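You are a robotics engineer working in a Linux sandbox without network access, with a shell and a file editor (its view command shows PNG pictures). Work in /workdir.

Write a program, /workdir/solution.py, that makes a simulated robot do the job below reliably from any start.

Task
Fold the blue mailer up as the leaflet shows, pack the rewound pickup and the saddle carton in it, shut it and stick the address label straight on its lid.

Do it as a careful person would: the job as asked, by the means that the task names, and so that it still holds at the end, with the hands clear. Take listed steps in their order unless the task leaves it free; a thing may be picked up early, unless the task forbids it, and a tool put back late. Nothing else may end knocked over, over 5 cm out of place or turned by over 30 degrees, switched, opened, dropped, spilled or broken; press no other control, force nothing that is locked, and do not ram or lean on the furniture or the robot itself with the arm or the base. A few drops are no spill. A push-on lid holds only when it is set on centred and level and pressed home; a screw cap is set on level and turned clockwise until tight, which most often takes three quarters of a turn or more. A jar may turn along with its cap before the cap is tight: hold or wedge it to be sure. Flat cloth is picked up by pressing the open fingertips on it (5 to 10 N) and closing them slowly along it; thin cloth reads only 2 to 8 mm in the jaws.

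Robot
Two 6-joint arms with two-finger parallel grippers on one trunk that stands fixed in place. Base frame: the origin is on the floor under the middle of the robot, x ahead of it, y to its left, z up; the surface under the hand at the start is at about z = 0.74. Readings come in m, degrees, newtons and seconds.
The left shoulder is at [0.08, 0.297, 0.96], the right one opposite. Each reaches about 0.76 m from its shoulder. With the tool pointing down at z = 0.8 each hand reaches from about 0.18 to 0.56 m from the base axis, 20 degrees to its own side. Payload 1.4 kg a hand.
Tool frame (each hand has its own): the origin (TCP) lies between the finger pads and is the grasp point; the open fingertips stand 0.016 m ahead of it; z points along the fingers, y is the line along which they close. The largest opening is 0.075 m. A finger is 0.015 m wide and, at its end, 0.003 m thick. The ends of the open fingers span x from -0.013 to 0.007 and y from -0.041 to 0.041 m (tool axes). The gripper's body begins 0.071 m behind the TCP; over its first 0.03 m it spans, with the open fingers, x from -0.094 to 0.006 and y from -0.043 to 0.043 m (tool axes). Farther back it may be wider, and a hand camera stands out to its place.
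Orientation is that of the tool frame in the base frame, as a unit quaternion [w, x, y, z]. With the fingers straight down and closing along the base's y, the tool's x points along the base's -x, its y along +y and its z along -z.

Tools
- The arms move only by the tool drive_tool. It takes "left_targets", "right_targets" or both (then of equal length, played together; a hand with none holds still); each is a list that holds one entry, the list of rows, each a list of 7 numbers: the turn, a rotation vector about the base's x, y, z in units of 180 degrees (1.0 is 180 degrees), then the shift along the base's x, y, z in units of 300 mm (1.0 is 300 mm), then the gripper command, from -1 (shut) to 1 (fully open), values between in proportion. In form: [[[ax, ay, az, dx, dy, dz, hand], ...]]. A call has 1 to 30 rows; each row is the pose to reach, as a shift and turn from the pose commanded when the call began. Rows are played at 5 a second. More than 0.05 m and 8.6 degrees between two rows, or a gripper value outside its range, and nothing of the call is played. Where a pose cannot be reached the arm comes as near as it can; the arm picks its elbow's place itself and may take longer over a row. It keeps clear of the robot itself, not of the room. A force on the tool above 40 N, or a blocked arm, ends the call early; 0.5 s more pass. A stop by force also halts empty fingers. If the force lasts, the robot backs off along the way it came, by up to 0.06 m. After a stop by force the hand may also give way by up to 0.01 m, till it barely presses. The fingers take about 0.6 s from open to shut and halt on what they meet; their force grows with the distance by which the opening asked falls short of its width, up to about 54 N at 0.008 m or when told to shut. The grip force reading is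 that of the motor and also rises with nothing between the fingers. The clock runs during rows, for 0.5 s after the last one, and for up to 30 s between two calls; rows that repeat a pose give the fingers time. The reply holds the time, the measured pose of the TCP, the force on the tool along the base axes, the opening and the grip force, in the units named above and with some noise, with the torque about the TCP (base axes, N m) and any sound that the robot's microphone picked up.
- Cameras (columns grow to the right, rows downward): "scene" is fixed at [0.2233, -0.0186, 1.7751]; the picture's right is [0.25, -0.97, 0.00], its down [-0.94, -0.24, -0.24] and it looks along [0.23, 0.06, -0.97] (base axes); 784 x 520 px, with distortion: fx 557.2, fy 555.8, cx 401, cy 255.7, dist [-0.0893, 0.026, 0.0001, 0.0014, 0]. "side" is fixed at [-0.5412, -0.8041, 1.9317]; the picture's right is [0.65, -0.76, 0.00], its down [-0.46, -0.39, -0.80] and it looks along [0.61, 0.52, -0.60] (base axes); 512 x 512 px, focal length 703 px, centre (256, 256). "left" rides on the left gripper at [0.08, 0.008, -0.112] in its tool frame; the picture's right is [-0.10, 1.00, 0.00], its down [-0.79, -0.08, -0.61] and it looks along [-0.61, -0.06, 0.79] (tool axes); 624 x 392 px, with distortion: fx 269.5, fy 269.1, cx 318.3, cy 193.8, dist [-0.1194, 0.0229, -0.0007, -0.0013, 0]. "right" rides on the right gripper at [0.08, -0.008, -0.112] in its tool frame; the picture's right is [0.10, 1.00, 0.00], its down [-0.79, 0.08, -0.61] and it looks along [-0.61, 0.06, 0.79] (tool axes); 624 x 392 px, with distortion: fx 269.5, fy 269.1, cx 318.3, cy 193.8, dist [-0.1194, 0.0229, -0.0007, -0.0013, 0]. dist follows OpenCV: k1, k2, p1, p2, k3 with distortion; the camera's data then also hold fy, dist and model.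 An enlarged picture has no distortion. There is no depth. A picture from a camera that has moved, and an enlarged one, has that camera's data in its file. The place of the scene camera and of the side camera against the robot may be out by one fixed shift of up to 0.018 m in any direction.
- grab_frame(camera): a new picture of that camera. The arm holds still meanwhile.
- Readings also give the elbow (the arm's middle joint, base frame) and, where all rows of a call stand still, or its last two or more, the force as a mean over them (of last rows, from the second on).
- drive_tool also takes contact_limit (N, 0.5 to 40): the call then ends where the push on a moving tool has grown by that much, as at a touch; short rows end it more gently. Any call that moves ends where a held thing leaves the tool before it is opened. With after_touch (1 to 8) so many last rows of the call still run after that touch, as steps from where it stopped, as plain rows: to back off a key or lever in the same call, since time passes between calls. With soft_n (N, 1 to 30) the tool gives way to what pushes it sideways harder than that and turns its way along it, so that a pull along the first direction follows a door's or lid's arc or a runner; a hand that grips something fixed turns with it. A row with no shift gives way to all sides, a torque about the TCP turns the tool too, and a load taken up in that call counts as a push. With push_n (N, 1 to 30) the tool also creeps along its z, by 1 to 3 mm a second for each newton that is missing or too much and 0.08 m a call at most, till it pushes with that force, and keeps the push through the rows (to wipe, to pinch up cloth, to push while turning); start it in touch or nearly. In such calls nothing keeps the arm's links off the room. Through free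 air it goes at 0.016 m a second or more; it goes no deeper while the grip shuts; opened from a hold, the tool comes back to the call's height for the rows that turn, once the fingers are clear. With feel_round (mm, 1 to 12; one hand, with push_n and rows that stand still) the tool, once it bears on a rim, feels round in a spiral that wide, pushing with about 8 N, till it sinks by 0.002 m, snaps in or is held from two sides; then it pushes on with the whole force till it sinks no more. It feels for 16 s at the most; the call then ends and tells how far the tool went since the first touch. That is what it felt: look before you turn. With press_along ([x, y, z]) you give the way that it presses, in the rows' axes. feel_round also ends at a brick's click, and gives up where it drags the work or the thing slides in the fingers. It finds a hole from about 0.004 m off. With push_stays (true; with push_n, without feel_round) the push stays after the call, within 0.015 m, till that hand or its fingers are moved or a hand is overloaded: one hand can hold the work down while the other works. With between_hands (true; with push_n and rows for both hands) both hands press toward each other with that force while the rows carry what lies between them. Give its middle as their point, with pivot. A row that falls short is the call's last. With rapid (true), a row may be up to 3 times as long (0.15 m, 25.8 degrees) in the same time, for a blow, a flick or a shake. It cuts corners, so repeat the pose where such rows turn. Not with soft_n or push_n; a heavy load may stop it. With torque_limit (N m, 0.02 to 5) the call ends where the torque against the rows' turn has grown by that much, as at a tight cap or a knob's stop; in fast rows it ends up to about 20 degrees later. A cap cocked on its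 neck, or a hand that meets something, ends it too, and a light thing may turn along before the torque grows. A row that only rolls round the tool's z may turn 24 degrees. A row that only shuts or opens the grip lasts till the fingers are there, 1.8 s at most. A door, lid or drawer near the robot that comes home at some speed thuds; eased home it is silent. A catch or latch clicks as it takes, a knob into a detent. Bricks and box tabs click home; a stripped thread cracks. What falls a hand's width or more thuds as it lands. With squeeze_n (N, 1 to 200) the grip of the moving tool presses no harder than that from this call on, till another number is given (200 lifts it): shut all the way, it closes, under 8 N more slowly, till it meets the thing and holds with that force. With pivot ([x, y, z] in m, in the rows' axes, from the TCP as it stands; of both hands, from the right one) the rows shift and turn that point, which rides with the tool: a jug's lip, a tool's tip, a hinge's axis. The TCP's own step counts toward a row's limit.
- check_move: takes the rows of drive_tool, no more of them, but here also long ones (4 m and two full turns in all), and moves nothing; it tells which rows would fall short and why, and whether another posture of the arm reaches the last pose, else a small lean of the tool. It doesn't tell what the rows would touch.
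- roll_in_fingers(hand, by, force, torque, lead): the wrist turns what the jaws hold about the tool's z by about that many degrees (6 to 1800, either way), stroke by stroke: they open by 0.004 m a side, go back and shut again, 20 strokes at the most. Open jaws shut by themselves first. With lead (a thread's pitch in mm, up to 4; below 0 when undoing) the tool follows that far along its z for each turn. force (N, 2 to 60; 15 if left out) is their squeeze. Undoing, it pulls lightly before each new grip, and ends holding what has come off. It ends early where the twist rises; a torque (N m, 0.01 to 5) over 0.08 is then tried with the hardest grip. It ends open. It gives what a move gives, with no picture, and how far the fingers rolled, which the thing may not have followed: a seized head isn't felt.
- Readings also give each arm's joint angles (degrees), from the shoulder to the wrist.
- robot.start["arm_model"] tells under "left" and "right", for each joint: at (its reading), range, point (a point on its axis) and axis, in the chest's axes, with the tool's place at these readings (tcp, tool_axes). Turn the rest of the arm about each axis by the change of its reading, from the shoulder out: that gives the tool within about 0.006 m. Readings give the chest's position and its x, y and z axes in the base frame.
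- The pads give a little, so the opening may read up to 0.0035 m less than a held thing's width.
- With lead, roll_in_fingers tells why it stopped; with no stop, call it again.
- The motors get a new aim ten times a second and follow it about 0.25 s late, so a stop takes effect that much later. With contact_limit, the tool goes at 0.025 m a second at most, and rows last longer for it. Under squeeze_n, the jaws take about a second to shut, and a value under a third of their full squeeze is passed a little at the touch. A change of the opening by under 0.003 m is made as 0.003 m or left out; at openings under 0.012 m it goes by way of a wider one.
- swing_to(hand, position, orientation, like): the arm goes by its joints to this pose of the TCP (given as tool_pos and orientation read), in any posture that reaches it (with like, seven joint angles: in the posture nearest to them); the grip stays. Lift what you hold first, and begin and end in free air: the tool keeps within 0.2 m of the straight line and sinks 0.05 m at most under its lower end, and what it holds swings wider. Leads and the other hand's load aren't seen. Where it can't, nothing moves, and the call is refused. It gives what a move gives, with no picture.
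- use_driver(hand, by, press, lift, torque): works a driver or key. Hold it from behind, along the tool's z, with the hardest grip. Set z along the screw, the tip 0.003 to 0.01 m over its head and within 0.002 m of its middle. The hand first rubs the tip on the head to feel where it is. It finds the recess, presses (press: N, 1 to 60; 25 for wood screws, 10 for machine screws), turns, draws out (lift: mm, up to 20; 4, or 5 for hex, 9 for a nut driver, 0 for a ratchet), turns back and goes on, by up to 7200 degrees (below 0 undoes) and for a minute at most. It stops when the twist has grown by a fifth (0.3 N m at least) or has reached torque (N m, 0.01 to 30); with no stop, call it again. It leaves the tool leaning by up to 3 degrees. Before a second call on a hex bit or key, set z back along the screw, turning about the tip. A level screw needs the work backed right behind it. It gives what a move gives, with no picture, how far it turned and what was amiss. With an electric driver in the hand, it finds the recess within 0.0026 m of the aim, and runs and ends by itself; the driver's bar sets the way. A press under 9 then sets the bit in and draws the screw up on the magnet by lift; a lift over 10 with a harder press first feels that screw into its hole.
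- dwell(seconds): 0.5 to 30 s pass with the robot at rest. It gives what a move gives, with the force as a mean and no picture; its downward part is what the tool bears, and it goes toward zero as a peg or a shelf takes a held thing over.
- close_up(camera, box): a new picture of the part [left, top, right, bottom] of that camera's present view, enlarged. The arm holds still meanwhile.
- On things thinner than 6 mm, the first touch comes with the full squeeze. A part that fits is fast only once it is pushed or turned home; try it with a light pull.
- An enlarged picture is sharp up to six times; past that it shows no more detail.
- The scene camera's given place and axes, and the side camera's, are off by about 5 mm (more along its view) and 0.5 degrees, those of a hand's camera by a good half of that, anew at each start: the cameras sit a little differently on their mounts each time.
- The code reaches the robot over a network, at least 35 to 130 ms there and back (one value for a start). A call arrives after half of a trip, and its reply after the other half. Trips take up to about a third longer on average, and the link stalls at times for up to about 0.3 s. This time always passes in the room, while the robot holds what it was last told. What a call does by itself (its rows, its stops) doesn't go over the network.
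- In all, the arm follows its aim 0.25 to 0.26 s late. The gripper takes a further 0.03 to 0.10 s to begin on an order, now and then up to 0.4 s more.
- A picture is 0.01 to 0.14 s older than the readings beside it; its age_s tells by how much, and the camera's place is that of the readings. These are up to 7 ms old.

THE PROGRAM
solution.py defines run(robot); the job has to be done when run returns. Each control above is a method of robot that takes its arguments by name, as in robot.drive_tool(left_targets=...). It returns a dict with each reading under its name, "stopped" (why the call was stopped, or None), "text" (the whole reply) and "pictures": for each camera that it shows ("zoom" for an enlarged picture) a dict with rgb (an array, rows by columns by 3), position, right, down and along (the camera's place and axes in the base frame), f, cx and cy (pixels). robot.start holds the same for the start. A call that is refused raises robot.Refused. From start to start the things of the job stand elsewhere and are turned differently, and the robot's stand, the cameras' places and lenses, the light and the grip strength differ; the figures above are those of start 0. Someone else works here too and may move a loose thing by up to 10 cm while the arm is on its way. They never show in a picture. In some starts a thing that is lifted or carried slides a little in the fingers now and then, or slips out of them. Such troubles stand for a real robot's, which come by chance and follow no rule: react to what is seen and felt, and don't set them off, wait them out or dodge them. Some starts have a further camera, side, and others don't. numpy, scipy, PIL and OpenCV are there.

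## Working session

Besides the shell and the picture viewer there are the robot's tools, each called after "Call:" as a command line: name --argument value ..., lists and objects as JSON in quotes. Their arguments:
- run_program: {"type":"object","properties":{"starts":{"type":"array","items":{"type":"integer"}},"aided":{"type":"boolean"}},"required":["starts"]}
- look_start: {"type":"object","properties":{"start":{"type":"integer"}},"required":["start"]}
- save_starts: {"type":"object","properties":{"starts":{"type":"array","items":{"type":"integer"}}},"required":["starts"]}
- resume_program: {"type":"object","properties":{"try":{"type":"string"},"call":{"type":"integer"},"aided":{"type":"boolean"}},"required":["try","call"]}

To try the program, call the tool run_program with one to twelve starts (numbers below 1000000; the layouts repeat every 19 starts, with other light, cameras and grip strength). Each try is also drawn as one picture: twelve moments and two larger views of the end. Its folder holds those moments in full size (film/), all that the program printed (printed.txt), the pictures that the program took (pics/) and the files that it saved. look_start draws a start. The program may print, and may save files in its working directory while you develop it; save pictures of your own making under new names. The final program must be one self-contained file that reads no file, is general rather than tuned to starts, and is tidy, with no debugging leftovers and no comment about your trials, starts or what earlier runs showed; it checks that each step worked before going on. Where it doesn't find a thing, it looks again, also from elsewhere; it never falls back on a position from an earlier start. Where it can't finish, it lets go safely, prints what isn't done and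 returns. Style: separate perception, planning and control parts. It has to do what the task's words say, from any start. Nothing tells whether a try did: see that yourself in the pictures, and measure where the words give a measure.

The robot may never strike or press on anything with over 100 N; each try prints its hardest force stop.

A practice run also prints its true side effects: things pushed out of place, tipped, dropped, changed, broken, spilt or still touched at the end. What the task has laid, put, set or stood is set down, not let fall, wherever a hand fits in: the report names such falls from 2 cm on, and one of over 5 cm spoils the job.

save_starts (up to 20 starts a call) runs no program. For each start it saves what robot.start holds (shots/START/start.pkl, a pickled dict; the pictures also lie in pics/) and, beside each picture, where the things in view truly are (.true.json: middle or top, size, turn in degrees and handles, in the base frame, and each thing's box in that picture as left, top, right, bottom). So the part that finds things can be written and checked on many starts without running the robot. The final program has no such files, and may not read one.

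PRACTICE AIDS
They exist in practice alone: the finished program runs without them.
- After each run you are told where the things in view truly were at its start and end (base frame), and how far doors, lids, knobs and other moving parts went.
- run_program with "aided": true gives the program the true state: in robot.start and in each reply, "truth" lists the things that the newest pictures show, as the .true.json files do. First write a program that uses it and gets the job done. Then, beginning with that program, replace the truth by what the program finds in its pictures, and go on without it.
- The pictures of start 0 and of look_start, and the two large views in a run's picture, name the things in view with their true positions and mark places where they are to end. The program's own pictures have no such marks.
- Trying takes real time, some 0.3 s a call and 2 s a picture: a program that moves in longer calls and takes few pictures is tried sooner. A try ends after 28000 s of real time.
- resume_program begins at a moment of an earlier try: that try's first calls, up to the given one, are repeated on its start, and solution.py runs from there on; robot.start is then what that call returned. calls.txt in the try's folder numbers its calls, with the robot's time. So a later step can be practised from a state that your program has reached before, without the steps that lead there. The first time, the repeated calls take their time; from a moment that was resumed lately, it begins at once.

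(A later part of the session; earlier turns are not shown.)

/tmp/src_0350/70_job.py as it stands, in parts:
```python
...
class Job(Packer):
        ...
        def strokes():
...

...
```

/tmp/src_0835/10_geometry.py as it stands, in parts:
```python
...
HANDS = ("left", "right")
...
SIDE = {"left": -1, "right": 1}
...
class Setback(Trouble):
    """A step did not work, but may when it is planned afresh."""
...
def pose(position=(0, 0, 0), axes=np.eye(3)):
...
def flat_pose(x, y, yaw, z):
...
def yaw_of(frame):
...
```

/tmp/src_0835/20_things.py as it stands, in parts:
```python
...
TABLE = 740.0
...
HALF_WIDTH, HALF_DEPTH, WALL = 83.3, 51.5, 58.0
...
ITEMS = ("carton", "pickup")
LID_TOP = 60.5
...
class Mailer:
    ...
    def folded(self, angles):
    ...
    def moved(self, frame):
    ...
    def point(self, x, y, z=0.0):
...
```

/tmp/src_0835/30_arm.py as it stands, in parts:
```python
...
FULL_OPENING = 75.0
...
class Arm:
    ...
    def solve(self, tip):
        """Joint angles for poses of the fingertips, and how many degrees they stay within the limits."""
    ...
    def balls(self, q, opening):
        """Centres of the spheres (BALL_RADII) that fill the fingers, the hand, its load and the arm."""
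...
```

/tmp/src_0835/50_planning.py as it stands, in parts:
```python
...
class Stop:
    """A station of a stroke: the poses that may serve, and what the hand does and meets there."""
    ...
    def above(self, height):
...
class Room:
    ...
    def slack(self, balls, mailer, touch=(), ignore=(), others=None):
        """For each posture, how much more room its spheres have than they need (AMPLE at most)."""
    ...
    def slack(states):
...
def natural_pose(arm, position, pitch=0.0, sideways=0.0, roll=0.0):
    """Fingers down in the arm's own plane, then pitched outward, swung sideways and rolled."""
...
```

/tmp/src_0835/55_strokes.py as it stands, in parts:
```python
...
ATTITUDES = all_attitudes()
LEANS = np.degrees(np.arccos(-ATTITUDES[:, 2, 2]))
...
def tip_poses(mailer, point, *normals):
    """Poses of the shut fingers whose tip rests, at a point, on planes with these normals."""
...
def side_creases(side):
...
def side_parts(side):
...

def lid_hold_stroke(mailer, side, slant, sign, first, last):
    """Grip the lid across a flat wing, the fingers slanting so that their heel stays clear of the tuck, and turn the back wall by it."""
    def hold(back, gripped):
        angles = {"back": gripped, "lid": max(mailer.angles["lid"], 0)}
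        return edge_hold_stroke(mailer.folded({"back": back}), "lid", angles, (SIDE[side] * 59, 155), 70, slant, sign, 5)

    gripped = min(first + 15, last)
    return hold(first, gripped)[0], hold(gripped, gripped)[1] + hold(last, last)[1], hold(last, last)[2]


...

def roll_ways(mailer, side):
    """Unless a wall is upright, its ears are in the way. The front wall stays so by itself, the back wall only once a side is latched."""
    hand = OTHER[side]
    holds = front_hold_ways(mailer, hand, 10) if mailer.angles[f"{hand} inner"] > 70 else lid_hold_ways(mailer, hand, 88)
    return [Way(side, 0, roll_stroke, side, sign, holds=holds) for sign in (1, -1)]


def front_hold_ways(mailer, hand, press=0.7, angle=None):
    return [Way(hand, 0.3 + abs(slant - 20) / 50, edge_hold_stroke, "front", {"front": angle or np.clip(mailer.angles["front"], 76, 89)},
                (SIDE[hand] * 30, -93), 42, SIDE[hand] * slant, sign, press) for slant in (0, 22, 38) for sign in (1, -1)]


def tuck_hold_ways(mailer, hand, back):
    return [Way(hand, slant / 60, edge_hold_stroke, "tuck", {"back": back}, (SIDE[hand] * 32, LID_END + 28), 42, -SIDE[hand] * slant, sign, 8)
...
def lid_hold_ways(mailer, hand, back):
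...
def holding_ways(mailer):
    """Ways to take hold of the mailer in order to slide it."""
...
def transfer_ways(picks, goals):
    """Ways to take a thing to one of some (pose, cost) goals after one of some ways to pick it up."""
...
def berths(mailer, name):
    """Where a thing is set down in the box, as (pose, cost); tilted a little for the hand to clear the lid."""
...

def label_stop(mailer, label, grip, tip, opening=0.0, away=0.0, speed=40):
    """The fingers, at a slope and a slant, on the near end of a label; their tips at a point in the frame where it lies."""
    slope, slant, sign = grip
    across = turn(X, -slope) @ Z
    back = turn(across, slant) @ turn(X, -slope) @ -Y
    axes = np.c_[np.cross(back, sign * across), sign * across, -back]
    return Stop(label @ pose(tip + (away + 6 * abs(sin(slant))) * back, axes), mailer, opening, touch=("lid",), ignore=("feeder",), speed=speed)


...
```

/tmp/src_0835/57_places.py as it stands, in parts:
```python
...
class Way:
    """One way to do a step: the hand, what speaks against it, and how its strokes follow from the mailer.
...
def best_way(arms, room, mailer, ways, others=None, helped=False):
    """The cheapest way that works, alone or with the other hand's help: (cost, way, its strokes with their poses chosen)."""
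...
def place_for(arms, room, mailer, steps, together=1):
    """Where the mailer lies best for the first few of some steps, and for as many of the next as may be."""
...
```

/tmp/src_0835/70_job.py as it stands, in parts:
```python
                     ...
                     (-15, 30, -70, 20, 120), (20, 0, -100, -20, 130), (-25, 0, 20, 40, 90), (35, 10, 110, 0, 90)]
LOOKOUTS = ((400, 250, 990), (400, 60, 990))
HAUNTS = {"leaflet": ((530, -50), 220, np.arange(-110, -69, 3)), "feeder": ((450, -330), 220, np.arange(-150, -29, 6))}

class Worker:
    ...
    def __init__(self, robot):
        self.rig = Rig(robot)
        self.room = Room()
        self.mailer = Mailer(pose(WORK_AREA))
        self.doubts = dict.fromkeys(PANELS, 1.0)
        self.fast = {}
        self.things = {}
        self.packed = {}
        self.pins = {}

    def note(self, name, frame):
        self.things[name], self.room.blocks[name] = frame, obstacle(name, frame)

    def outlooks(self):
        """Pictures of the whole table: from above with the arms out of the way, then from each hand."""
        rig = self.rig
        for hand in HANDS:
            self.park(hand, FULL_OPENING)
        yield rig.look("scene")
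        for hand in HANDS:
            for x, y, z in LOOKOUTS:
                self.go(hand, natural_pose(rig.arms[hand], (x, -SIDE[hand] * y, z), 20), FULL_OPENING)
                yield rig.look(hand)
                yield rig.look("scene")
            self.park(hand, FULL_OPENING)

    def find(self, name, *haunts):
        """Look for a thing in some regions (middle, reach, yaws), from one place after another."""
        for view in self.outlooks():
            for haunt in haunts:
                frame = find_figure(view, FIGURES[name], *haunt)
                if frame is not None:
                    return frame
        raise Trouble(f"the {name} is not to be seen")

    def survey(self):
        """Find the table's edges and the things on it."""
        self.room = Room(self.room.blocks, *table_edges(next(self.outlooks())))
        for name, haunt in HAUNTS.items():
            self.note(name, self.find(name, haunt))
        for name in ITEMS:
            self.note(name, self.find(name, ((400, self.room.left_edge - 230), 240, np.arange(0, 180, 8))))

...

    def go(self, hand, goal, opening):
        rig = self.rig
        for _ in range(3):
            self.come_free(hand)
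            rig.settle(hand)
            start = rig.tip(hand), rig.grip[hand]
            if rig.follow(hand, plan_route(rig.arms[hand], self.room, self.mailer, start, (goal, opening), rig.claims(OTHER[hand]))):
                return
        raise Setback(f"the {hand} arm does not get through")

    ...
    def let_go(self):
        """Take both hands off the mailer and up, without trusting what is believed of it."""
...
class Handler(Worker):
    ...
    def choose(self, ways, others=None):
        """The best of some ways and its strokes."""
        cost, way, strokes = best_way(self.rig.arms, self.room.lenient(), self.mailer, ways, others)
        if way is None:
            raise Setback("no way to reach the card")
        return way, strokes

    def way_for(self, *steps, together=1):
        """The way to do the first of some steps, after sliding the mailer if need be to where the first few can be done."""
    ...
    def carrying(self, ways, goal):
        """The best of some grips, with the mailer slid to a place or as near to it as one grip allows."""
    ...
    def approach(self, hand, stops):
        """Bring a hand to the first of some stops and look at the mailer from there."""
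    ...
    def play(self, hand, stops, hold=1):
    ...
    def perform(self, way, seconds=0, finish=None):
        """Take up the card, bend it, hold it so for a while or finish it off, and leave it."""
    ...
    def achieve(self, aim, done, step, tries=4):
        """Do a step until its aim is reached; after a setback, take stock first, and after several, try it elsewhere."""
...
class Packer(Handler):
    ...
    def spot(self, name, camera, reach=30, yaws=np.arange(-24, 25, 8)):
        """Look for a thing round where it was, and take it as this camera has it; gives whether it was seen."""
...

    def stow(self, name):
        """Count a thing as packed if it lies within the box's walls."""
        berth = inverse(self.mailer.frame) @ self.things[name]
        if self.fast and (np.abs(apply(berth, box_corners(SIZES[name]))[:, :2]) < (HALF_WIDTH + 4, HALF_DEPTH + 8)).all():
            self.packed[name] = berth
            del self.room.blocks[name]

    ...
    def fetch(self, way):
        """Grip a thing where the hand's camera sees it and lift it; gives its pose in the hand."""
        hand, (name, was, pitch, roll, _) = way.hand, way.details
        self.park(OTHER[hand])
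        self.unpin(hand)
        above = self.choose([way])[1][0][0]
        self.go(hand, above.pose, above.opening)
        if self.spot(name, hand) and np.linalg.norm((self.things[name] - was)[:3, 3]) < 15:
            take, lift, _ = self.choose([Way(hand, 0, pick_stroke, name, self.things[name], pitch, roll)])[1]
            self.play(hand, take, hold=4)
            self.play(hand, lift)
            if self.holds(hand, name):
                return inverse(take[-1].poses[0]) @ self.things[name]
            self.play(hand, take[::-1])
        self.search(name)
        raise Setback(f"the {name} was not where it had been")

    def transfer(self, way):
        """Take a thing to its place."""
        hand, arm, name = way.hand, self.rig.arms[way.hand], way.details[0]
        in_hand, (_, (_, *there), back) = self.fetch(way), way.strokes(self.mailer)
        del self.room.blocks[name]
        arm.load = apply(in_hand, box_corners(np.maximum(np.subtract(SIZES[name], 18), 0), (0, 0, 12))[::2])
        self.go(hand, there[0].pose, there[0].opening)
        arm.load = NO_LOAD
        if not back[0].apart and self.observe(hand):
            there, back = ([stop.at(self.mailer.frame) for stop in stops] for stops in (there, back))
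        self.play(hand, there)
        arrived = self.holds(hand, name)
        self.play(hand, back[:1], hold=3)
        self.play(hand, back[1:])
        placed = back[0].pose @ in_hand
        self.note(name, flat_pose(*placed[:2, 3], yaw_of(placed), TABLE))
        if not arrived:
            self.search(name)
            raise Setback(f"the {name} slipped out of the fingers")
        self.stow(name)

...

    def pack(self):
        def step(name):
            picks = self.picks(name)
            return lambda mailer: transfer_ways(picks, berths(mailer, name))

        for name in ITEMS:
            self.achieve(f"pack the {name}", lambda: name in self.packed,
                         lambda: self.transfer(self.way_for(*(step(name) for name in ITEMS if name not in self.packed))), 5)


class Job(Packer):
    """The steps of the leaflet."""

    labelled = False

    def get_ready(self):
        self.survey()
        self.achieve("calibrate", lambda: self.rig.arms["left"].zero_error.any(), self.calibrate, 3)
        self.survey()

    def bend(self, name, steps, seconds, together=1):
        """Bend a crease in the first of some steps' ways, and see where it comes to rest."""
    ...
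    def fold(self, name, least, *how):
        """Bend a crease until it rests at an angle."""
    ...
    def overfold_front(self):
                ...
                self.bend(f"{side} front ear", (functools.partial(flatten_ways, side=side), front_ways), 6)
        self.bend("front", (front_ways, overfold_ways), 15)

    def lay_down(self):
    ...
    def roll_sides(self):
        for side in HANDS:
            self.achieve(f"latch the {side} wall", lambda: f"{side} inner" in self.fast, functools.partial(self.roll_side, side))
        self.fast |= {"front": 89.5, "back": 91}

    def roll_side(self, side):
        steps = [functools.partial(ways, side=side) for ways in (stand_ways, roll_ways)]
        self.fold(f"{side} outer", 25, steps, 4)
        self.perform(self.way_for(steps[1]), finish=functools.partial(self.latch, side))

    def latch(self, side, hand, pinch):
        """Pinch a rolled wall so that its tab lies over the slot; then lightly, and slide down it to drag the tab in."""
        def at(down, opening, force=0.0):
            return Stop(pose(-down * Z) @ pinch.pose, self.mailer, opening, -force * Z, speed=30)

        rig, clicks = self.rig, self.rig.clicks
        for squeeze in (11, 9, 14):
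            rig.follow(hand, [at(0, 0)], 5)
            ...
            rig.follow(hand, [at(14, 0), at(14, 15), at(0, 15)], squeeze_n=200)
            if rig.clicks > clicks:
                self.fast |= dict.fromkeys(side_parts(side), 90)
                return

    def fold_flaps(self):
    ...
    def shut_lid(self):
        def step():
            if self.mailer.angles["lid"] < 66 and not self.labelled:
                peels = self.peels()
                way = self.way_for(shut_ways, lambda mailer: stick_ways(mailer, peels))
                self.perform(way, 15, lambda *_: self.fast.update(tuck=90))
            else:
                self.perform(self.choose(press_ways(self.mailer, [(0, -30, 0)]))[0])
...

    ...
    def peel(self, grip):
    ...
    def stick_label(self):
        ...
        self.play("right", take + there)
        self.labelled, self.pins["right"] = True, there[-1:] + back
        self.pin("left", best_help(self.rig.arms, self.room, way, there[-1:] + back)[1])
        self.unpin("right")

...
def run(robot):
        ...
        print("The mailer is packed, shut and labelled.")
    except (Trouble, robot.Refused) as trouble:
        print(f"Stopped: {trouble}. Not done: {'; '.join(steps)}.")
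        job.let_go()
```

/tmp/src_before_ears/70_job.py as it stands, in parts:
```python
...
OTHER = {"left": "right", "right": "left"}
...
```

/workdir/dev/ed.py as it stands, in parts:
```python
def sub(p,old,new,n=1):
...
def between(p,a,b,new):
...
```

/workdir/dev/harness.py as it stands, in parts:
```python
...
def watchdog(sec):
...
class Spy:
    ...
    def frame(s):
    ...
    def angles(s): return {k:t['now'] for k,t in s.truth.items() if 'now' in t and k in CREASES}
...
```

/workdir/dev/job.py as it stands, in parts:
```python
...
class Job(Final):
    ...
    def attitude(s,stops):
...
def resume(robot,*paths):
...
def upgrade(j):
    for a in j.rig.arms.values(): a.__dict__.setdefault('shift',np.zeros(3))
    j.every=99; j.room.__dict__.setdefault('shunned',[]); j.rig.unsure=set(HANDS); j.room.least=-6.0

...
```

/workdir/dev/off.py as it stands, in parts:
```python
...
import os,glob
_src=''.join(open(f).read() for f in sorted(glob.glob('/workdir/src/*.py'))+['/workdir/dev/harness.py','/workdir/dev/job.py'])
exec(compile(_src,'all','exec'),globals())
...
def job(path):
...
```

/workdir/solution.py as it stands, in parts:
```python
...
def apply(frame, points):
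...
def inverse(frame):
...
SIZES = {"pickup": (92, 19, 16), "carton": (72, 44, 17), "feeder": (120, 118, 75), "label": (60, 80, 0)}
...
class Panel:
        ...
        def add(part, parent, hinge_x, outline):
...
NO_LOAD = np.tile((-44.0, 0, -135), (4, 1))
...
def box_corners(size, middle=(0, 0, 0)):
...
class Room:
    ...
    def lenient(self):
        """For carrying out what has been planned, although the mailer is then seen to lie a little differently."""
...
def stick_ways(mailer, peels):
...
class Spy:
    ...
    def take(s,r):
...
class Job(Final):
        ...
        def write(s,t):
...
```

```bash
cd /workdir; python3 - <<'E'
import sys; sys.path.insert(0,'dev')
from ed import *
J='src/70_job.py'; S='src/55_strokes.py'
sub(J,'LOOKOUTS = ((400, 250, 990), (400, 60, 990))','LOOKOUTS = ((400, 250, 20, 0), (400, 60, 20, 0), (490, 290, 5, 90))')
sub(J,'''            for x, y, z in LOOKOUTS:
                self.go(hand, natural_pose(rig.arms[hand], (x, -SIDE[hand] * y, z), 20), FULL_OPENING)
''','''            for x, y, pitch, roll in LOOKOUTS:
                with contextlib.suppress(Setback):
                    self.go(hand, natural_pose(rig.arms[hand], (x, -SIDE[hand] * y, 990), pitch, 0, SIDE[hand] * roll), FULL_OPENING)
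''')
sub(J,'''                if frame is not None:
                    return frame
''','''                if self.on_table(frame):
                    return frame
''')
sub(J,'''    def find(self, name, *haunts):''','''    def on_table(self, frame):
        return frame is not None and frame[0, 3] > self.room.near_edge and frame[1, 3] < self.room.left_edge

    def haunt(self):
        """The region in which the things to pack are looked for."""
        return (420, self.room.left_edge - 230), 240, ALL_YAWS

    def find(self, name, *haunts):''')
sub(J,"self.note(name, self.find(name, ((400, self.room.left_edge - 230), 240, np.arange(0, 180, 8))))","self.note(name, self.find(name, self.haunt()))")
sub(J,'HAUNTS = {','ALL_YAWS = np.arange(0, 180, 8)\nHAUNTS = {')
between(J,'        if frame is not None:\n            self.note(name, frame)','    def stow(','''        if self.on_table(frame):
            self.note(name, frame)
        return self.on_table(frame)

    def search(self, name, hand):
        """Find a thing that is not where it was: from where a hand is, or else from elsewhere."""
        if not self.spot(name, hand, 120, ALL_YAWS):
            self.note(name, self.find(name, (self.things[name][:3, 3], 130, ALL_YAWS), self.haunt()))
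        self.stow(name)

''')
sub(J,'''        self.search(name)
        raise Setback(f"the {name} was not''','''        self.search(name, hand)
        raise Setback(f"the {name} was not''')
sub(J,'''            self.search(name)
            raise Setback(f"the {name} slipped''','''            self.search(name, hand)
            raise Setback(f"the {name} slipped''')
between(J,'    def pack(self):','class Job(','''    def pack_next(self):
        """Pack one thing, with the mailer placed so that the next can follow if possible."""
        picks = {name: self.picks(name) for name in ITEMS if name not in self.packed}
        steps = [functools.partial(packing_ways, name=name, picks=ways) for name, ways in picks.items() if ways]
        first = next(iter(picks))
        if not picks[first]:
            self.note(first, self.find(first, self.haunt()))
            raise Setback(f"the {first} is out of reach")
        self.transfer(self.way_for(*steps))

    def pack(self):
        for name in ITEMS:
            self.achieve(f"pack the {name}", lambda: name in self.packed, self.pack_next, 6)


''')
sub(S,'''def label_stop(''','''def packing_ways(mailer, name, picks):
    return transfer_ways(picks, berths(mailer, name))


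def label_stop(''')
sub(J,'''        self.bend("front", (front_ways, overfold_ways), 15)
''','''        self.bend("front", (front_ways, overfold_ways), 25)
        if 72 < self.mailer.angles["front"] < 84:
            self.bend("front", (front_ways, overfold_ways), 25)
''')
sub(J,'''functools.partial(self.roll_side, side))''','''functools.partial(self.roll_side, side), 5)''')
between(J,'    def roll_side(self, side):','    def latch(','''    def roll_side(self, side):
        """Roll a side over until its tab clicks; if it stays rolled without that, press it home from above."""
        steps, clicks = [functools.partial(ways, side=side) for ways in (stand_ways, roll_ways, seat_ways)], self.rig.clicks
        self.fold(f"{side} outer", 25, steps[:2], 4)
        self.perform(self.way_for(steps[1]), finish=functools.partial(self.latch, side))
        if self.rig.clicks == clicks and self.mailer.angles[f"{side} outer"] > 80:
            self.mailer = self.mailer.folded(dict.fromkeys(side_creases(side), 90))
            self.perform(self.way_for(steps[2]))
        if self.rig.clicks > clicks:
            self.fast |= dict.fromkeys(side_parts(side), 90)

''')
sub(S,'''def lid_hold_stroke(''','''def seat_stroke(mailer, side):
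    """Press down on the top of a rolled wall, the breadth of the fingertips across it."""
    steep = LEANS < 40
    poses = tip_poses(mailer, mailer.point(SIDE[side] * (HALF_WIDTH - 6), 0, WALL_TOP), Z)[steep]

    def stop(up, force=0.0):
        return Stop(pose(up * Z) @ poses, mailer, 0, -force * Z, side_parts(side), cost=12 * ATTITUDES[steep, 0, 1] ** 2 + LEANS[steep] / 30, speed=30)

    return [stop(45), stop(10)], [stop(0, force) for force in (4, 12, 20, 28, 28)], [stop(0), stop(45)]


def lid_hold_stroke(''')
between(S,'def roll_ways(','def front_hold_ways(','''def roll_ways(mailer, side):
    """Unless a wall is upright, its ears are in the way. The front wall nearly stays so by itself, the back wall only once a side is rolled."""
    hand = OTHER[side]
    rolled = mailer.angles[f"{hand} inner"] > 70 or mailer.angles[f"{side} outer"] > 80
    holds = front_hold_ways(mailer, hand, 10, 89) if rolled else lid_hold_ways(mailer, hand, 88)
    return [Way(side, 0, roll_stroke, side, sign, holds=holds) for sign in (1, -1)]


def seat_ways(mailer, side):
    return [Way(side, 0, seat_stroke, side, holds=front_hold_ways(mailer, OTHER[side], 5, 89))]


''')
sub(J,'''    except (Trouble, robot.Refused) as trouble:
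        print(f"Stopped: {trouble}. Not done: {'; '.join(steps)}.")
        job.let_go()''','''    except Exception as trouble:
        print(f"Stopped: {trouble}. Not done: {'; '.join(steps)}.")
        with contextlib.suppress(Trouble, robot.Refused):
            job.let_go()''')
E
sed -n 1,66p src/20_things.py; grep -n "class Setback\|class Trouble" -A2 src/*.py
```

```text
# ======================================================================================
# Models of the things
# ======================================================================================

TABLE = 740.0
CARD = 2.6
HALF_WIDTH, HALF_DEPTH, WALL = 83.3, 51.5, 58.0
LID_END = 209.4
FULL_FOLD = 141.0
SIZES = {"pickup": (92, 19, 16), "carton": (72, 44, 17), "feeder": (120, 118, 75), "label": (60, 80, 0)}
ITEMS = ("carton", "pickup")
LID_TOP = 60.5
LABEL_ON_FEEDER, LABEL_ON_LID = (0, -42.7, 75), (22, 1, LID_TOP)
LEAFLET_SLOPE = 58.0


class Panel:
    """A flat piece of the blank: its outline there, and the crease that joins it to its parent."""

    def __init__(self, parent, hinge, outward, outline):
        self.parent = parent
        self.hinge = np.array([*hinge, CARD / 2])
        self.outward = np.array([*outward, 0.0])
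        self.axis = np.cross(self.outward, Z)
        self.outline = np.array(outline, float)
        if cv2.contourArea(self.outline.astype(np.float32), oriented=True) < 0:
            self.outline = self.outline[::-1]
        hull = cv2.convexHull(self.outline.astype(np.float32))[:, 0].astype(float)
        along = unit(np.roll(hull, -1, 0) - hull)
        self.normals = np.c_[along[:, 1], -along[:, 0]]
        self.limits = (self.normals * hull).sum(1)
        on_crease = np.abs((self.outline - hinge) @ outward) < 1
        self.stiffness = 0.021 * np.ptp(self.outline[on_crease] @ self.axis[:2]) if parent else 0.0


def cut_panels():
    def mirrored(half):
        return half + [(-x, y) for x, y in half[::-1] if x > 0.01]

    panels = {
        "base": Panel(None, (0, HALF_DEPTH), (0, -1), rectangle(-HALF_WIDTH, HALF_WIDTH, -HALF_DEPTH, HALF_DEPTH)),
        "front": Panel("base", (0, -HALF_DEPTH), (0, -1),
                       mirrored(arc((0, -109.6), 11, 90, 0, 5) + [(80, -109.6), (80, -HALF_DEPTH)])),
        "back": Panel("base", (0, HALF_DEPTH), (0, 1), rectangle(-80, 80, HALF_DEPTH, 109.4)),
        "lid": Panel("back", (0, 109.4), (0, 1), rectangle(-72.5, 72.5, 109.4, 209.4)),
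        "tuck": Panel("lid", (0, 209.4), (0, 1), mirrored([(67.3, 209.4)] + arc((46.3, 240.3), 21, 0, 90, 5))),
    }
    ear = [(80, 55), (123.5, 55), (127.5, 59), (127.5, 92), (102, 106), (80, 107.3)]
    wing = [(72.5, 112.5), (79, 113.5), (86, 116.5), (94.5, 122.3), (103, 130.5), (113, 143.5), (121, 155),
            (121, 185.5), (72.5, 202.5)]
    for name, s in SIDE.items():
        def add(part, parent, hinge_x, outline):
            panels[f"{name} {part}"] = Panel(parent, (s * hinge_x, 0), (s, 0), [(s * x, y) for x, y in outline])
        add("front ear", "front", 80, [(x, -y) for x, y in ear])
        add("back ear", "back", 80, ear)
        add("outer", "base", HALF_WIDTH, rectangle(HALF_WIDTH, 141.3, -52.9, 52.9))
        add("top", f"{name} outer", 141.3, rectangle(141.3, 148.1, -48.7, 48.7))
        add("inner", f"{name} top", 148.1, [(148.1, -48.4), (204.3, -45.8), (204.3, 45.8), (148.1, 48.4)])
        add("wing", "lid", 72, wing)
    return panels


PANELS = cut_panels()
CREASES = [name for name in PANELS if name != "base"]
EARS = {wall: [f"{side} {wall} ear" for side in SIDE] for wall in ("front", "back")}

src/10_geometry.py:24:class Trouble(Exception):
src/10_geometry.py-25-    """A step cannot be done."""
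src/10_geometry.py-26-
--
src/10_geometry.py:28:class Setback(Trouble):
src/10_geometry.py-29-    """A step did not work, but may when it is planned afresh."""
src/10_geometry.py-30-
```

```bash
cd /workdir; python3 - <<'E'
import sys; sys.path.insert(0,'dev')
from ed import *
J='src/70_job.py'; S='src/55_strokes.py'
sub(S,'mailer.point(SIDE[side] * (HALF_WIDTH - 6), 0, WALL_TOP)','mailer.point(SIDE[side] * (HALF_WIDTH - 4.5), 0, LID_TOP + 1)')
sub(J,'''        self.perform(self.way_for(steps[1]), finish=functools.partial(self.latch, side))
        if self.rig.clicks == clicks and self.mailer.angles[f"{side} outer"] > 80:
            self.mailer = self.mailer.folded(dict.fromkeys(side_creases(side), 90))
            self.perform(self.way_for(steps[2]))
        if self.rig.clicks > clicks:
            self.fast |= dict.fromkeys(side_parts(side), 90)
''','''        self.perform(self.way_for(steps[1]), finish=functools.partial(self.latch, side))
        if self.rig.clicks == clicks and self.mailer.angles[f"{side} outer"] > 80:
            self.perform(self.way_for(steps[2]), finish=lambda *_: self.latched(side, clicks))

    def latched(self, side, clicks):
        """Whether a side's tab has been heard to click home since there were so many clicks."""
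        if self.rig.clicks > clicks:
            self.fast |= dict.fromkeys(side_parts(side), 90)
        return self.rig.clicks > clicks
''')
sub(J,'''            if rig.clicks > clicks:
                self.fast |= dict.fromkeys(side_parts(side), 90)
                return
''','''            if self.latched(side, clicks):
                return
''')
sub(S,'''    steep = LEANS < 40
    poses = tip_poses''','''    steep, mailer = LEANS < 40, mailer.folded(dict.fromkeys(side_creases(side), 90))
    poses = tip_poses''')
E
cat > /tmp/a.py <<'E'
import sys
sys.path.insert(0,'/workdir/dev')
from off import *
for ck in (330,366):
    j=job(f'115_start78/ck_{ck}.pkl'); upgrade(j)
    for f in (seat_ways,roll_ways):
        c,w,st=best_way(j.rig.arms,j.room,j.mailer,f(j.mailer,'left'),helped=True); print(ck,f.__name__,c,w and j.attitude(sum(st,[])))
j=job('115_start90/ck_fail.pkl'); upgrade(j)
for h in HANDS:
    for x,y,p,r in LOOKOUTS:
        a=j.rig.arms[h]; t=natural_pose(a,(x,-SIDE[h]*y,990),p,0,SIDE[h]*r); q,s=a.solve(t); print(h,x,y,round(float(s)),j.room.slack(a.balls(q[None],75),j.mailer),(t@j.rig.mounts[h])[:3,2:].T)
j.note('carton',flat_pose(503,157,0,TABLE))
picks={n:j.picks(n) for n in ITEMS}; print({n:len(p) for n,p in picks.items()})
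steps=[functools.partial(packing_ways,name=n,picks=w) for n,w in picks.items()]
t=time.time(); g=place_for(j.rig.arms,j.room,j.mailer,steps); print(g[:3,3],yaw_of(g),time.time()-t); print(j.carrying(holding_ways(j.mailer),g))
m=j.mailer.moved(g); print(best_way(j.rig.arms,j.room,m,steps[0](m))[0])
E
python3 /tmp/a.py; cat > dev/r.py <<'E'
def run(robot):
    watchdog(900); j=resume(robot,'115_start78/ck_330.pkl'); j.every=1
    clicks=j.rig.clicks
    j.perform(j.way_for(functools.partial(seat_ways,side='left')), finish=lambda *_: j.latched('left', clicks))
    print('latched', 'left inner' in j.fast)
E
dev/mk.sh dev/r.py
```

```text
330 seat_ways 1.0636760713681965 12@180c-0
330 roll_ways 1.8012163240325747 64@-146c-63 55@-142c-67 43@-133c-73 40@-90c-90
366 seat_ways 1.0606231445819139 12@180c-0
366 roll_ways 1.8449845327542576 64@-146c-63 55@-142c-67 43@-133c-73 30@-90c-90
left 400 250 27 [25.] [[   0.8   -0.2   -0.5]
 [ 284.2  274.7 1082.4]]
left 400 60 23 [25.] [[   0.7   -0.5   -0.5]
 [ 307.8  134.3 1082.4]]
left 490 290 3 [25.] [[  -0.    -0.6   -0.8]
 [ 488.2  369.5 1117.4]]
right 400 250 23 [25.] [[   0.8    0.2   -0.5]
 [ 284.9 -275.1 1083.2]]
right 400 60 18 [25.] [[   0.7    0.5   -0.5]
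 [ 308.6 -134.4 1083.2]]
right 490 290 -5 [25.] [[  -0.     0.6   -0.8]
 [ 488.7 -368.6 1118. ]]
{'carton': 4, 'pickup': 10}
[400.  20. 740.] -80.0 2.1333065032958984
<off.Way object at 0x7f7dbc3a9bd0>
5.467108571891997
09:12:51
```

```bash
cd /workdir; sed -i 's/(490, 290, 5, 90))/(500, 290, 5, 65))/' src/70_job.py; dev/mk.sh dev/r.py
```

```text
09:12:58
```

Call:
resume_program --try "115_start78" --call 330 --aided true

```text
start 78: the program ran to its end; ended at 801 s after 23 calls; force stops 0; side effects: ret box front is still touched; picture: runs/116_start78/film.png
truly, at the start (base frame, m): blue mailer middle [0.294, 0.069, 0.741], turned -58.0 degrees; rewound pickup middle [0.482, 0.354, 0.748], turned -13.0 degrees; blue mailer inside top [0.297, 0.071, 0.743], turned -58.0 degrees; saddle carton middle [0.517, 0.279, 0.748], turned 140.0 degrees; address label middle [0.398, -0.275, 0.815], turned -72.0 degrees; blue mailer left lid wing middle [0.381, 0.232, 0.741], turned to 0.0 degrees (shut 90.0, open 0.0); blue mailer left back ear middle [0.307, 0.197, 0.741], turned to 0.0 degrees (shut 90.0, open 0.0); blue mailer right front ear middle [0.281, -0.06, 0.741], turned to -0.0 degrees (shut 90.0, open 0.0); blue mailer right outer wall middle [0.353, -0.027, 0.741], turned to -0.0 degrees (shut 90.0, open 0.0); blue mailer front wall middle [0.226, 0.026, 0.741], turned to 0.0 degrees (shut 90.0, open 0.0); blue mailer lid middle [0.43, 0.153, 0.741], turned to -0.0 degrees (shut 90.0, open 0.0); blue mailer right wall top middle [0.371, -0.054, 0.741], turned to -0.0 degrees (shut 90.0, open 0.0); blue mailer tuck flap middle [0.493, 0.193, 0.741], turned to -0.0 degrees (shut 90.0, open 0.0); blue mailer right inner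 wall middle [0.387, -0.081, 0.741], turned to -0.0 degrees (shut 90.0, open 0.0); blue mailer back wall middle [0.363, 0.111, 0.741], turned to -0.0 degrees (shut 90.0, open 0.0); blue mailer left wall top middle [0.218, 0.192, 0.741], turned to -0.0 degrees (shut 90.0, open 0.0)
truly, at the end (base frame, m): blue mailer middle [0.41, 0.14, 0.742], turned -112.0 degrees; rewound pickup middle [0.482, 0.354, 0.748], turned -13.0 degrees; blue mailer inside top [0.414, 0.138, 0.743], turned -112.0 degrees; saddle carton middle [0.584, 0.303, 0.748], turned 137.0 degrees; address label middle [0.398, -0.275, 0.815], turned -72.0 degrees; blue mailer front wall middle [0.362, 0.159, 0.77], turned to 88.9 degrees (shut 90.0, open 0.0); blue mailer right front ear middle [0.353, 0.076, 0.77], turned to 88.4 degrees (shut 90.0, open 0.0); blue mailer left lid wing middle [0.495, 0.206, 0.85], turned to 0.0 degrees (shut 90.0, open 0.0); blue mailer left wall top middle [0.44, 0.214, 0.8], turned to 81.0 degrees (shut 90.0, open 0.0); blue mailer left inner wall middle [0.439, 0.211, 0.772], turned to 98.2 degrees (shut 90.0, open 0.0); blue mailer left outer wall middle [0.441, 0.217, 0.771], turned to 89.6 degrees (shut 90.0, open 0.0); blue mailer right back ear middle [0.408, 0.053, 0.77], turned to 85.7 degrees (shut 90.0, open 0.0); blue mailer left front ear middle [0.413, 0.225, 0.77], turned to 89.4 degrees (shut 90.0, open 0.0); blue mailer left back ear middle [0.468, 0.203, 0.77], turned to 89.4 degrees (shut 90.0, open 0.0); blue mailer lid middle [0.461, 0.12, 0.849], turned to 0.4 degrees (shut 90.0, open 0.0); blue mailer right outer wall middle [0.369, 0.035, 0.742], turned to 0.5 degrees (shut 90.0, open 0.0)
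truly, parts that move: blue mailer left lid wing turns from 90 (shut) to 0 (open) degrees: 0 at the start, 0 to 0 on the way, 0 at the end; blue mailer left back ear turns from 90 (shut) to 0 (open) degrees: 0 at the start, -4.6 to 145.7 on the way, 89.4 at the end; blue mailer right front ear turns from 90 (shut) to 0 (open) degrees: -0 at the start, -6.8 to 151.7 on the way, 88.4 at the end; blue mailer right outer wall turns from 90 (shut) to 0 (open) degrees: -0 at the start, -0.5 to 6.1 on the way, 0.5 at the end; blue mailer front wall turns from 90 (shut) to 0 (open) degrees: 0 at the start, 0 to 138.1 on the way, 88.9 at the end; blue mailer lid turns from 90 (shut) to 0 (open) degrees: -0 at the start, -0.3 to 2.2 on the way, 0.4 at the end; blue mailer right wall top turns from 90 (shut) to 0 (open) degrees: -0 at the start, -0 to 1.3 on the way, 0.8 at the end; blue mailer tuck flap turns from 90 (shut) to 0 (open) degrees: -0 at the start, -0.5 to 3.9 on the way, 1.1 at the end
from 115_start78/ck_330.pkl
cost 1.1
WAY right edge_hold_stroke['front',(30,-93),42,38,-1,5] (408,138,-111) 38@-1c1
[336] seen r d[0,2,1]y-1 front=83 back=87 lo=84 lt=87!73 li=65?6
[337] 1/4 r[56,-57,77] e[0,0,2] F[1,-1,0] o44.0 M[0,-1]y-0t0 lt=73/87
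[338] 2/4 r[44,-57,60] e[1,0,1] F[3,0,0] o44.0 M[0,-1]y-0t0 lt=73/87 li=106/65
[339] 3/4 r[32,-57,43] e[2,0,1] F[3,0,1] o44.0 M[0,-1]y-0t0 lt=73/87 li=106/65
[340] 4/4 r[30,-54,44] e[0,-1,1] F[2,0,0] o2.6 M[0,-3]y-0t0 front=89/89 back=82/87 lt=73/87 lo=90/84 li=106/65
[341] 1/1 r[31,-54,43] e[1,-2,0] F[-1,0,6] o2.6 M[0,-3]y-0t0 back=82/87 lt=73/87 lo=90/84 li=106/65
WAY left seat_stroke['left'] (410,137,-112) 12@180c-0
[343] seen l d[0,-5,0]y-0 front=92 back=81 lo=89 lt=92!73 li=80!106
[344] 1/2 l[-79,-1,106] e[-1,-1,-2] F[-1,2,0] o0.0 M[0,1]y0t0 lt=73/90 li=106/90
[345] 2/2 l[-80,1,76] e[-1,1,3] F[0,0,1] o0.0 M[0,1]y0t0 lt=73/90 li=106/90
[346] 1/5 l[-82,-3,59] e[-3,-3,-4] F[-1,0,3] o0.0 M[0,1]y0t0 lt=73/90 li=106/90
[347] 2/5 l[-83,-3,57] e[-4,-3,-6] F[0,-2,8] o0.0 M[0,1]y0t0 lt=77/90 li=102/90
[348] 3/5 l[-84,-3,54] e[-5,-3,-9] F[0,1,17] o0.0 M[0,1]y0t0 lt=80/90 li=99/90
  !![349] None ['heard: click']
[349] 4/5 l[-83,-3,53] e[-4,-3,-10] F[1,-1,22] o0.0 M[0,1]y0t0 lt=81/90 li=98/90
[350] 5/5 l[-83,-3,53] e[-4,-3,-10] F[0,0,22] o0.0 M[0,1]y0t0 lt=81/90 li=98/90
[351] 1/2 l[-79,-2,61] e[0,-2,-2] F[1,-2,-1] o0.0 M[0,1]y0t0 
[352] 2/2 l[-79,-3,104] e[0,-3,-4] F[0,-1,-1] o0.0 M[0,1]y0t0 
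[353] seen l d[-1,-1,0]y-1 front=91 back=87
CK 353 353
latched True
```

```bash
cd /workdir; python3 - <<'E'
import sys; sys.path.insert(0,'dev')
from ed import *
J='src/70_job.py'
sub(J,'''        self.pins = {}

''','''        self.pins = {}
        self.laden = set()

''')
sub(J,'''    def go(self, hand, goal, opening):
        rig = self.rig
''','''    def go(self, hand, goal, opening):
        """Move a hand through free air; one that carries something keeps its grip."""
        rig = self.rig
        opening = rig.grip[hand] if hand in self.laden else opening
''')
sub(J,'''lift it; gives its pose in the hand."""''','''lift it; gives its pose in the hand and the stops to put it back."""''')
sub(J,'''                return inverse(take[-1].poses[0]) @ self.things[name]
''','''                return inverse(take[-1].poses[0]) @ self.things[name], (take + lift)[::-1]
''')
between(J,'    def transfer(self, way):','        if not back[0].apart','''    def carry_over(self, hand, name, in_hand, goal, put_back):
        """Take a held thing through free air to a stop, or else put it back where it was."""
        arm = self.rig.arms[hand]
        del self.room.blocks[name]
        arm.load = apply(in_hand, box_corners(np.maximum(np.subtract(SIZES[name], 18), 0), (0, 0, 12))[::2])
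        try:
            self.go(hand, goal.pose, goal.opening)
        except Setback:
            self.go(hand, put_back[0].pose, put_back[0].opening)
            self.play(hand, put_back)
            self.note(name, self.things[name])
            raise
        finally:
            arm.load = NO_LOAD

    def transfer(self, way):
        """Take a thing to its place."""
        hand, name = way.hand, way.details[0]
        (in_hand, put_back), (_, (_, *there), back) = self.fetch(way), way.strokes(self.mailer)
        self.carry_over(hand, name, in_hand, there[0], put_back)
''')
sub(J,'''    labelled = False
''','''    labelled, sticking = False, None
''')
sub(J,'''        peels = self.peels()
        way = self.way_for(lambda mailer: stick_ways(mailer, peels))
        self.peel(*way.details)
        self.approach(''','''        if not self.laden:
            peels = self.peels()
            self.sticking = self.way_for(lambda mailer: stick_ways(mailer, peels))
            self.peel(*self.sticking.details)
            self.laden.add("right")
        way = self.sticking
        self.approach(''')
sub(J,'''        self.labelled, self.pins["right"] = True, there[-1:] + back
''','''        self.labelled, self.laden, self.pins["right"] = True, set(), there[-1:] + back
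''')
sub('dev/job.py',"j.every=99; j.room","j.every=99; j.__dict__.setdefault('laden',set()); j.room")
E
cat src/*.py > solution.py; python3 -m py_compile solution.py; python3 - <<'E'
import re,ast,collections
s=open('/workdir/solution.py').read(); t=ast.parse(s)
names=collections.Counter(re.findall(r'[A-Za-z_]\w*',s))
defs=set()
for n in ast.walk(t):
    if isinstance(n,(ast.FunctionDef,ast.ClassDef)): defs.add(n.name)
    if isinstance(n,ast.Name) and isinstance(n.ctx,ast.Store): defs.add(n.id)
    if isinstance(n,ast.Attribute) and isinstance(n.ctx,ast.Store): defs.add(n.attr)
    if isinstance(n,ast.alias): defs.add((n.asname or n.name).split('.')[0])
print([d for d in defs if names[d]<2])
for f in ast.walk(t):
    if isinstance(f,ast.FunctionDef):
        loads={n.id for n in ast.walk(f) if isinstance(n,ast.Name) and isinstance(n.ctx,ast.Load)}
        st={n.id for n in ast.walk(f) if isinstance(n,ast.Name) and isinstance(n.ctx,ast.Store)}|{a.arg for a in f.args.args}
        u=st-loads-{'_','self'}
        if u: print(f.name,u)
print(max(len(l) for l in s.split('\n')),sum(len(l)>140 for l in s.split('\n')), len(s.split('\n')))
E
sed -n 1,32p solution.py; grep -n "^[^#]*  #\|^ *# [a-zA-Z]" solution.py | head -30
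```

```text
['wrap', 'WALL', 'run']
raise_ways {'mailer'}
tip_ways {'mailer'}
lay_ways {'mailer'}
flatten_ways {'mailer'}
front_ways {'mailer'}
tuck_hold_ways {'mailer'}
shut_ways {'mailer'}
stick_ways {'mailer'}
press_ways {'mailer'}
choose {'cost'}
169 31 2809
"""Fold a roll-end mailer, pack two things in it, shut it and label it.

Lengths are in millimetres, joint angles in radians and all other angles in degrees.
The mailer's own frame has X to the right, Y from the front wall to the lid and Z up.
"""
import contextlib
import copy
import functools
import itertools
import re

import cv2
import numpy as np
from scipy.optimize import least_squares
from scipy.sparse.csgraph import dijkstra
from scipy.spatial.transform import Rotation

X, Y, Z = np.eye(3)
HANDS = ("left", "right")
OTHER = {"left": "right", "right": "left"}
SIDE = {"left": -1, "right": 1}


class Trouble(Exception):
    """A step cannot be done."""


class Setback(Trouble):
    """A step did not work, but may when it is planned afresh."""


# ======================================================================================
33:# Geometry
104:# Models of the things
262:# Model of the arms
412:# Perception: pictures, the flat blank, calibration
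717:# Perception: the mailer as it is being folded
884:# Planning: clearances, the hand's attitude along a stroke, routes through free air
1109:# Planning: the strokes that fold the card
1741:# Planning: which way to do a step, and where the mailer has to lie for it
1948:# Control
2134:# The job: finding things, moving about, holding and shifting the mailer
2494:# The job: folding, packing and labelling
```

```bash
cd /workdir; grep -n "def wrap" -A3 src/10_geometry.py; python3 - <<'E'
import sys,re; sys.path.insert(0,'dev')
from ed import *
s=open('src/10_geometry.py').read(); m=re.search(r'def wrap\(.*?\n\n\n',s,re.S) or re.search(r'\n\ndef wrap\(.*',s,re.S)
open('dev/harness.py','a').write('\n'+m[0]+'\n'); open('src/10_geometry.py','w').write(s.replace(m[0],''))
sub('src/20_things.py','HALF_WIDTH, HALF_DEPTH, WALL = 83.3, 51.5, 58.0','HALF_WIDTH, HALF_DEPTH = 83.3, 51.5')
sub('src/70_job.py','cost, way, strokes = best_way(self.rig.arms, self.room.lenient()','_, way, strokes = best_way(self.rig.arms, self.room.lenient()')
E
cat src/*.py > solution.py; python3 -c "
import solution,builtins,ast
t=ast.parse(open('solution.py').read())
for f in ast.walk(t):
    if isinstance(f,ast.FunctionDef):
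        pass
names={n.id for n in ast.walk(t) if isinstance(n,ast.Name) and isinstance(n.ctx,ast.Load)}
st={n.id for n in ast.walk(t) if isinstance(n,ast.Name) and isinstance(n.ctx,ast.Store)}|{a.arg for a in ast.walk(t) if isinstance(a,ast.arg)}|{n.name for n in ast.walk(t) if isinstance(n,(ast.FunctionDef,ast.ExceptHandler))}
print(names-st-set(dir(solution))-set(dir(builtins)))
"; rm -rf /tmp/src_0922; cp -r src /tmp/src_0922; sed -n '/def carry_over/,/def better_places/p' solution.py
```

```text
73:def wrap(angle, period=360):
74-    return (angle + period / 2) % period - period / 2
75-
76-
set()
    def carry_over(self, hand, name, in_hand, goal, put_back):
        """Take a held thing through free air to a stop, or else put it back where it was."""
        arm = self.rig.arms[hand]
        del self.room.blocks[name]
        arm.load = apply(in_hand, box_corners(np.maximum(np.subtract(SIZES[name], 18), 0), (0, 0, 12))[::2])
        try:
            self.go(hand, goal.pose, goal.opening)
        except Setback:
            self.go(hand, put_back[0].pose, put_back[0].opening)
            self.play(hand, put_back)
            self.note(name, self.things[name])
            raise
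        finally:
            arm.load = NO_LOAD

    def transfer(self, way):
        """Take a thing to its place."""
        hand, name = way.hand, way.details[0]
        (in_hand, put_back), (_, (_, *there), back) = self.fetch(way), way.strokes(self.mailer)
        self.carry_over(hand, name, in_hand, there[0], put_back)
        if not back[0].apart and self.observe(hand):
            there, back = ([stop.at(self.mailer.frame) for stop in stops] for stops in (there, back))
        self.play(hand, there)
        arrived = self.holds(hand, name)
        self.play(hand, back[:1], hold=3)
        self.play(hand, back[1:])
        placed = back[0].pose @ in_hand
        self.note(name, flat_pose(*placed[:2, 3], yaw_of(placed), TABLE))
        if not arrived:
            self.search(name, hand)
            raise Setback(f"the {name} slipped out of the fingers")
        self.stow(name)

    def better_places(self, name):
```

```bash
cd /workdir; python3 - <<'E'
import sys,re; sys.path.insert(0,'dev')
from ed import *
J='src/70_job.py'
between(J,'    def on_table(self, frame):','    def haunt(','''    def may_lie(self, name, frame):
        """Whether a thing can be where it seems to be: on the table, and not where another one is."""
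        places = self.things | {other: self.mailer.frame @ berth for other, berth in self.packed.items()}
        return (frame is not None and frame[0, 3] > self.room.near_edge and frame[1, 3] < self.room.left_edge
                and all(np.linalg.norm((frame - places[other])[:2, 3]) > 25 for other in ITEMS if other in places.keys() - {name}))

''')
s=open(J).read().replace('self.on_table(frame)','self.may_lie(name, frame)'); open(J,'w').write(s)
E
cat src/*.py > solution.py; cat > /tmp/a.py <<'E'
import sys
sys.path.insert(0,'/workdir/dev')
from off import *
j=job('115_start90/ck_fail.pkl'); upgrade(j)
print(j.may_lie('carton',j.things['carton']),j.may_lie('pickup',j.things['pickup']),j.may_lie('carton',j.things['pickup']),j.may_lie('feeder',j.things['feeder']),j.may_lie('carton',None), j.haunt()[:2])
E
python3 /tmp/a.py; rm -rf /tmp/src_0922; cp -r src /tmp/src_0922; python3 -m py_compile solution.py
```

```text
False True False True False ((420, np.float64(57.5)), 240)
```

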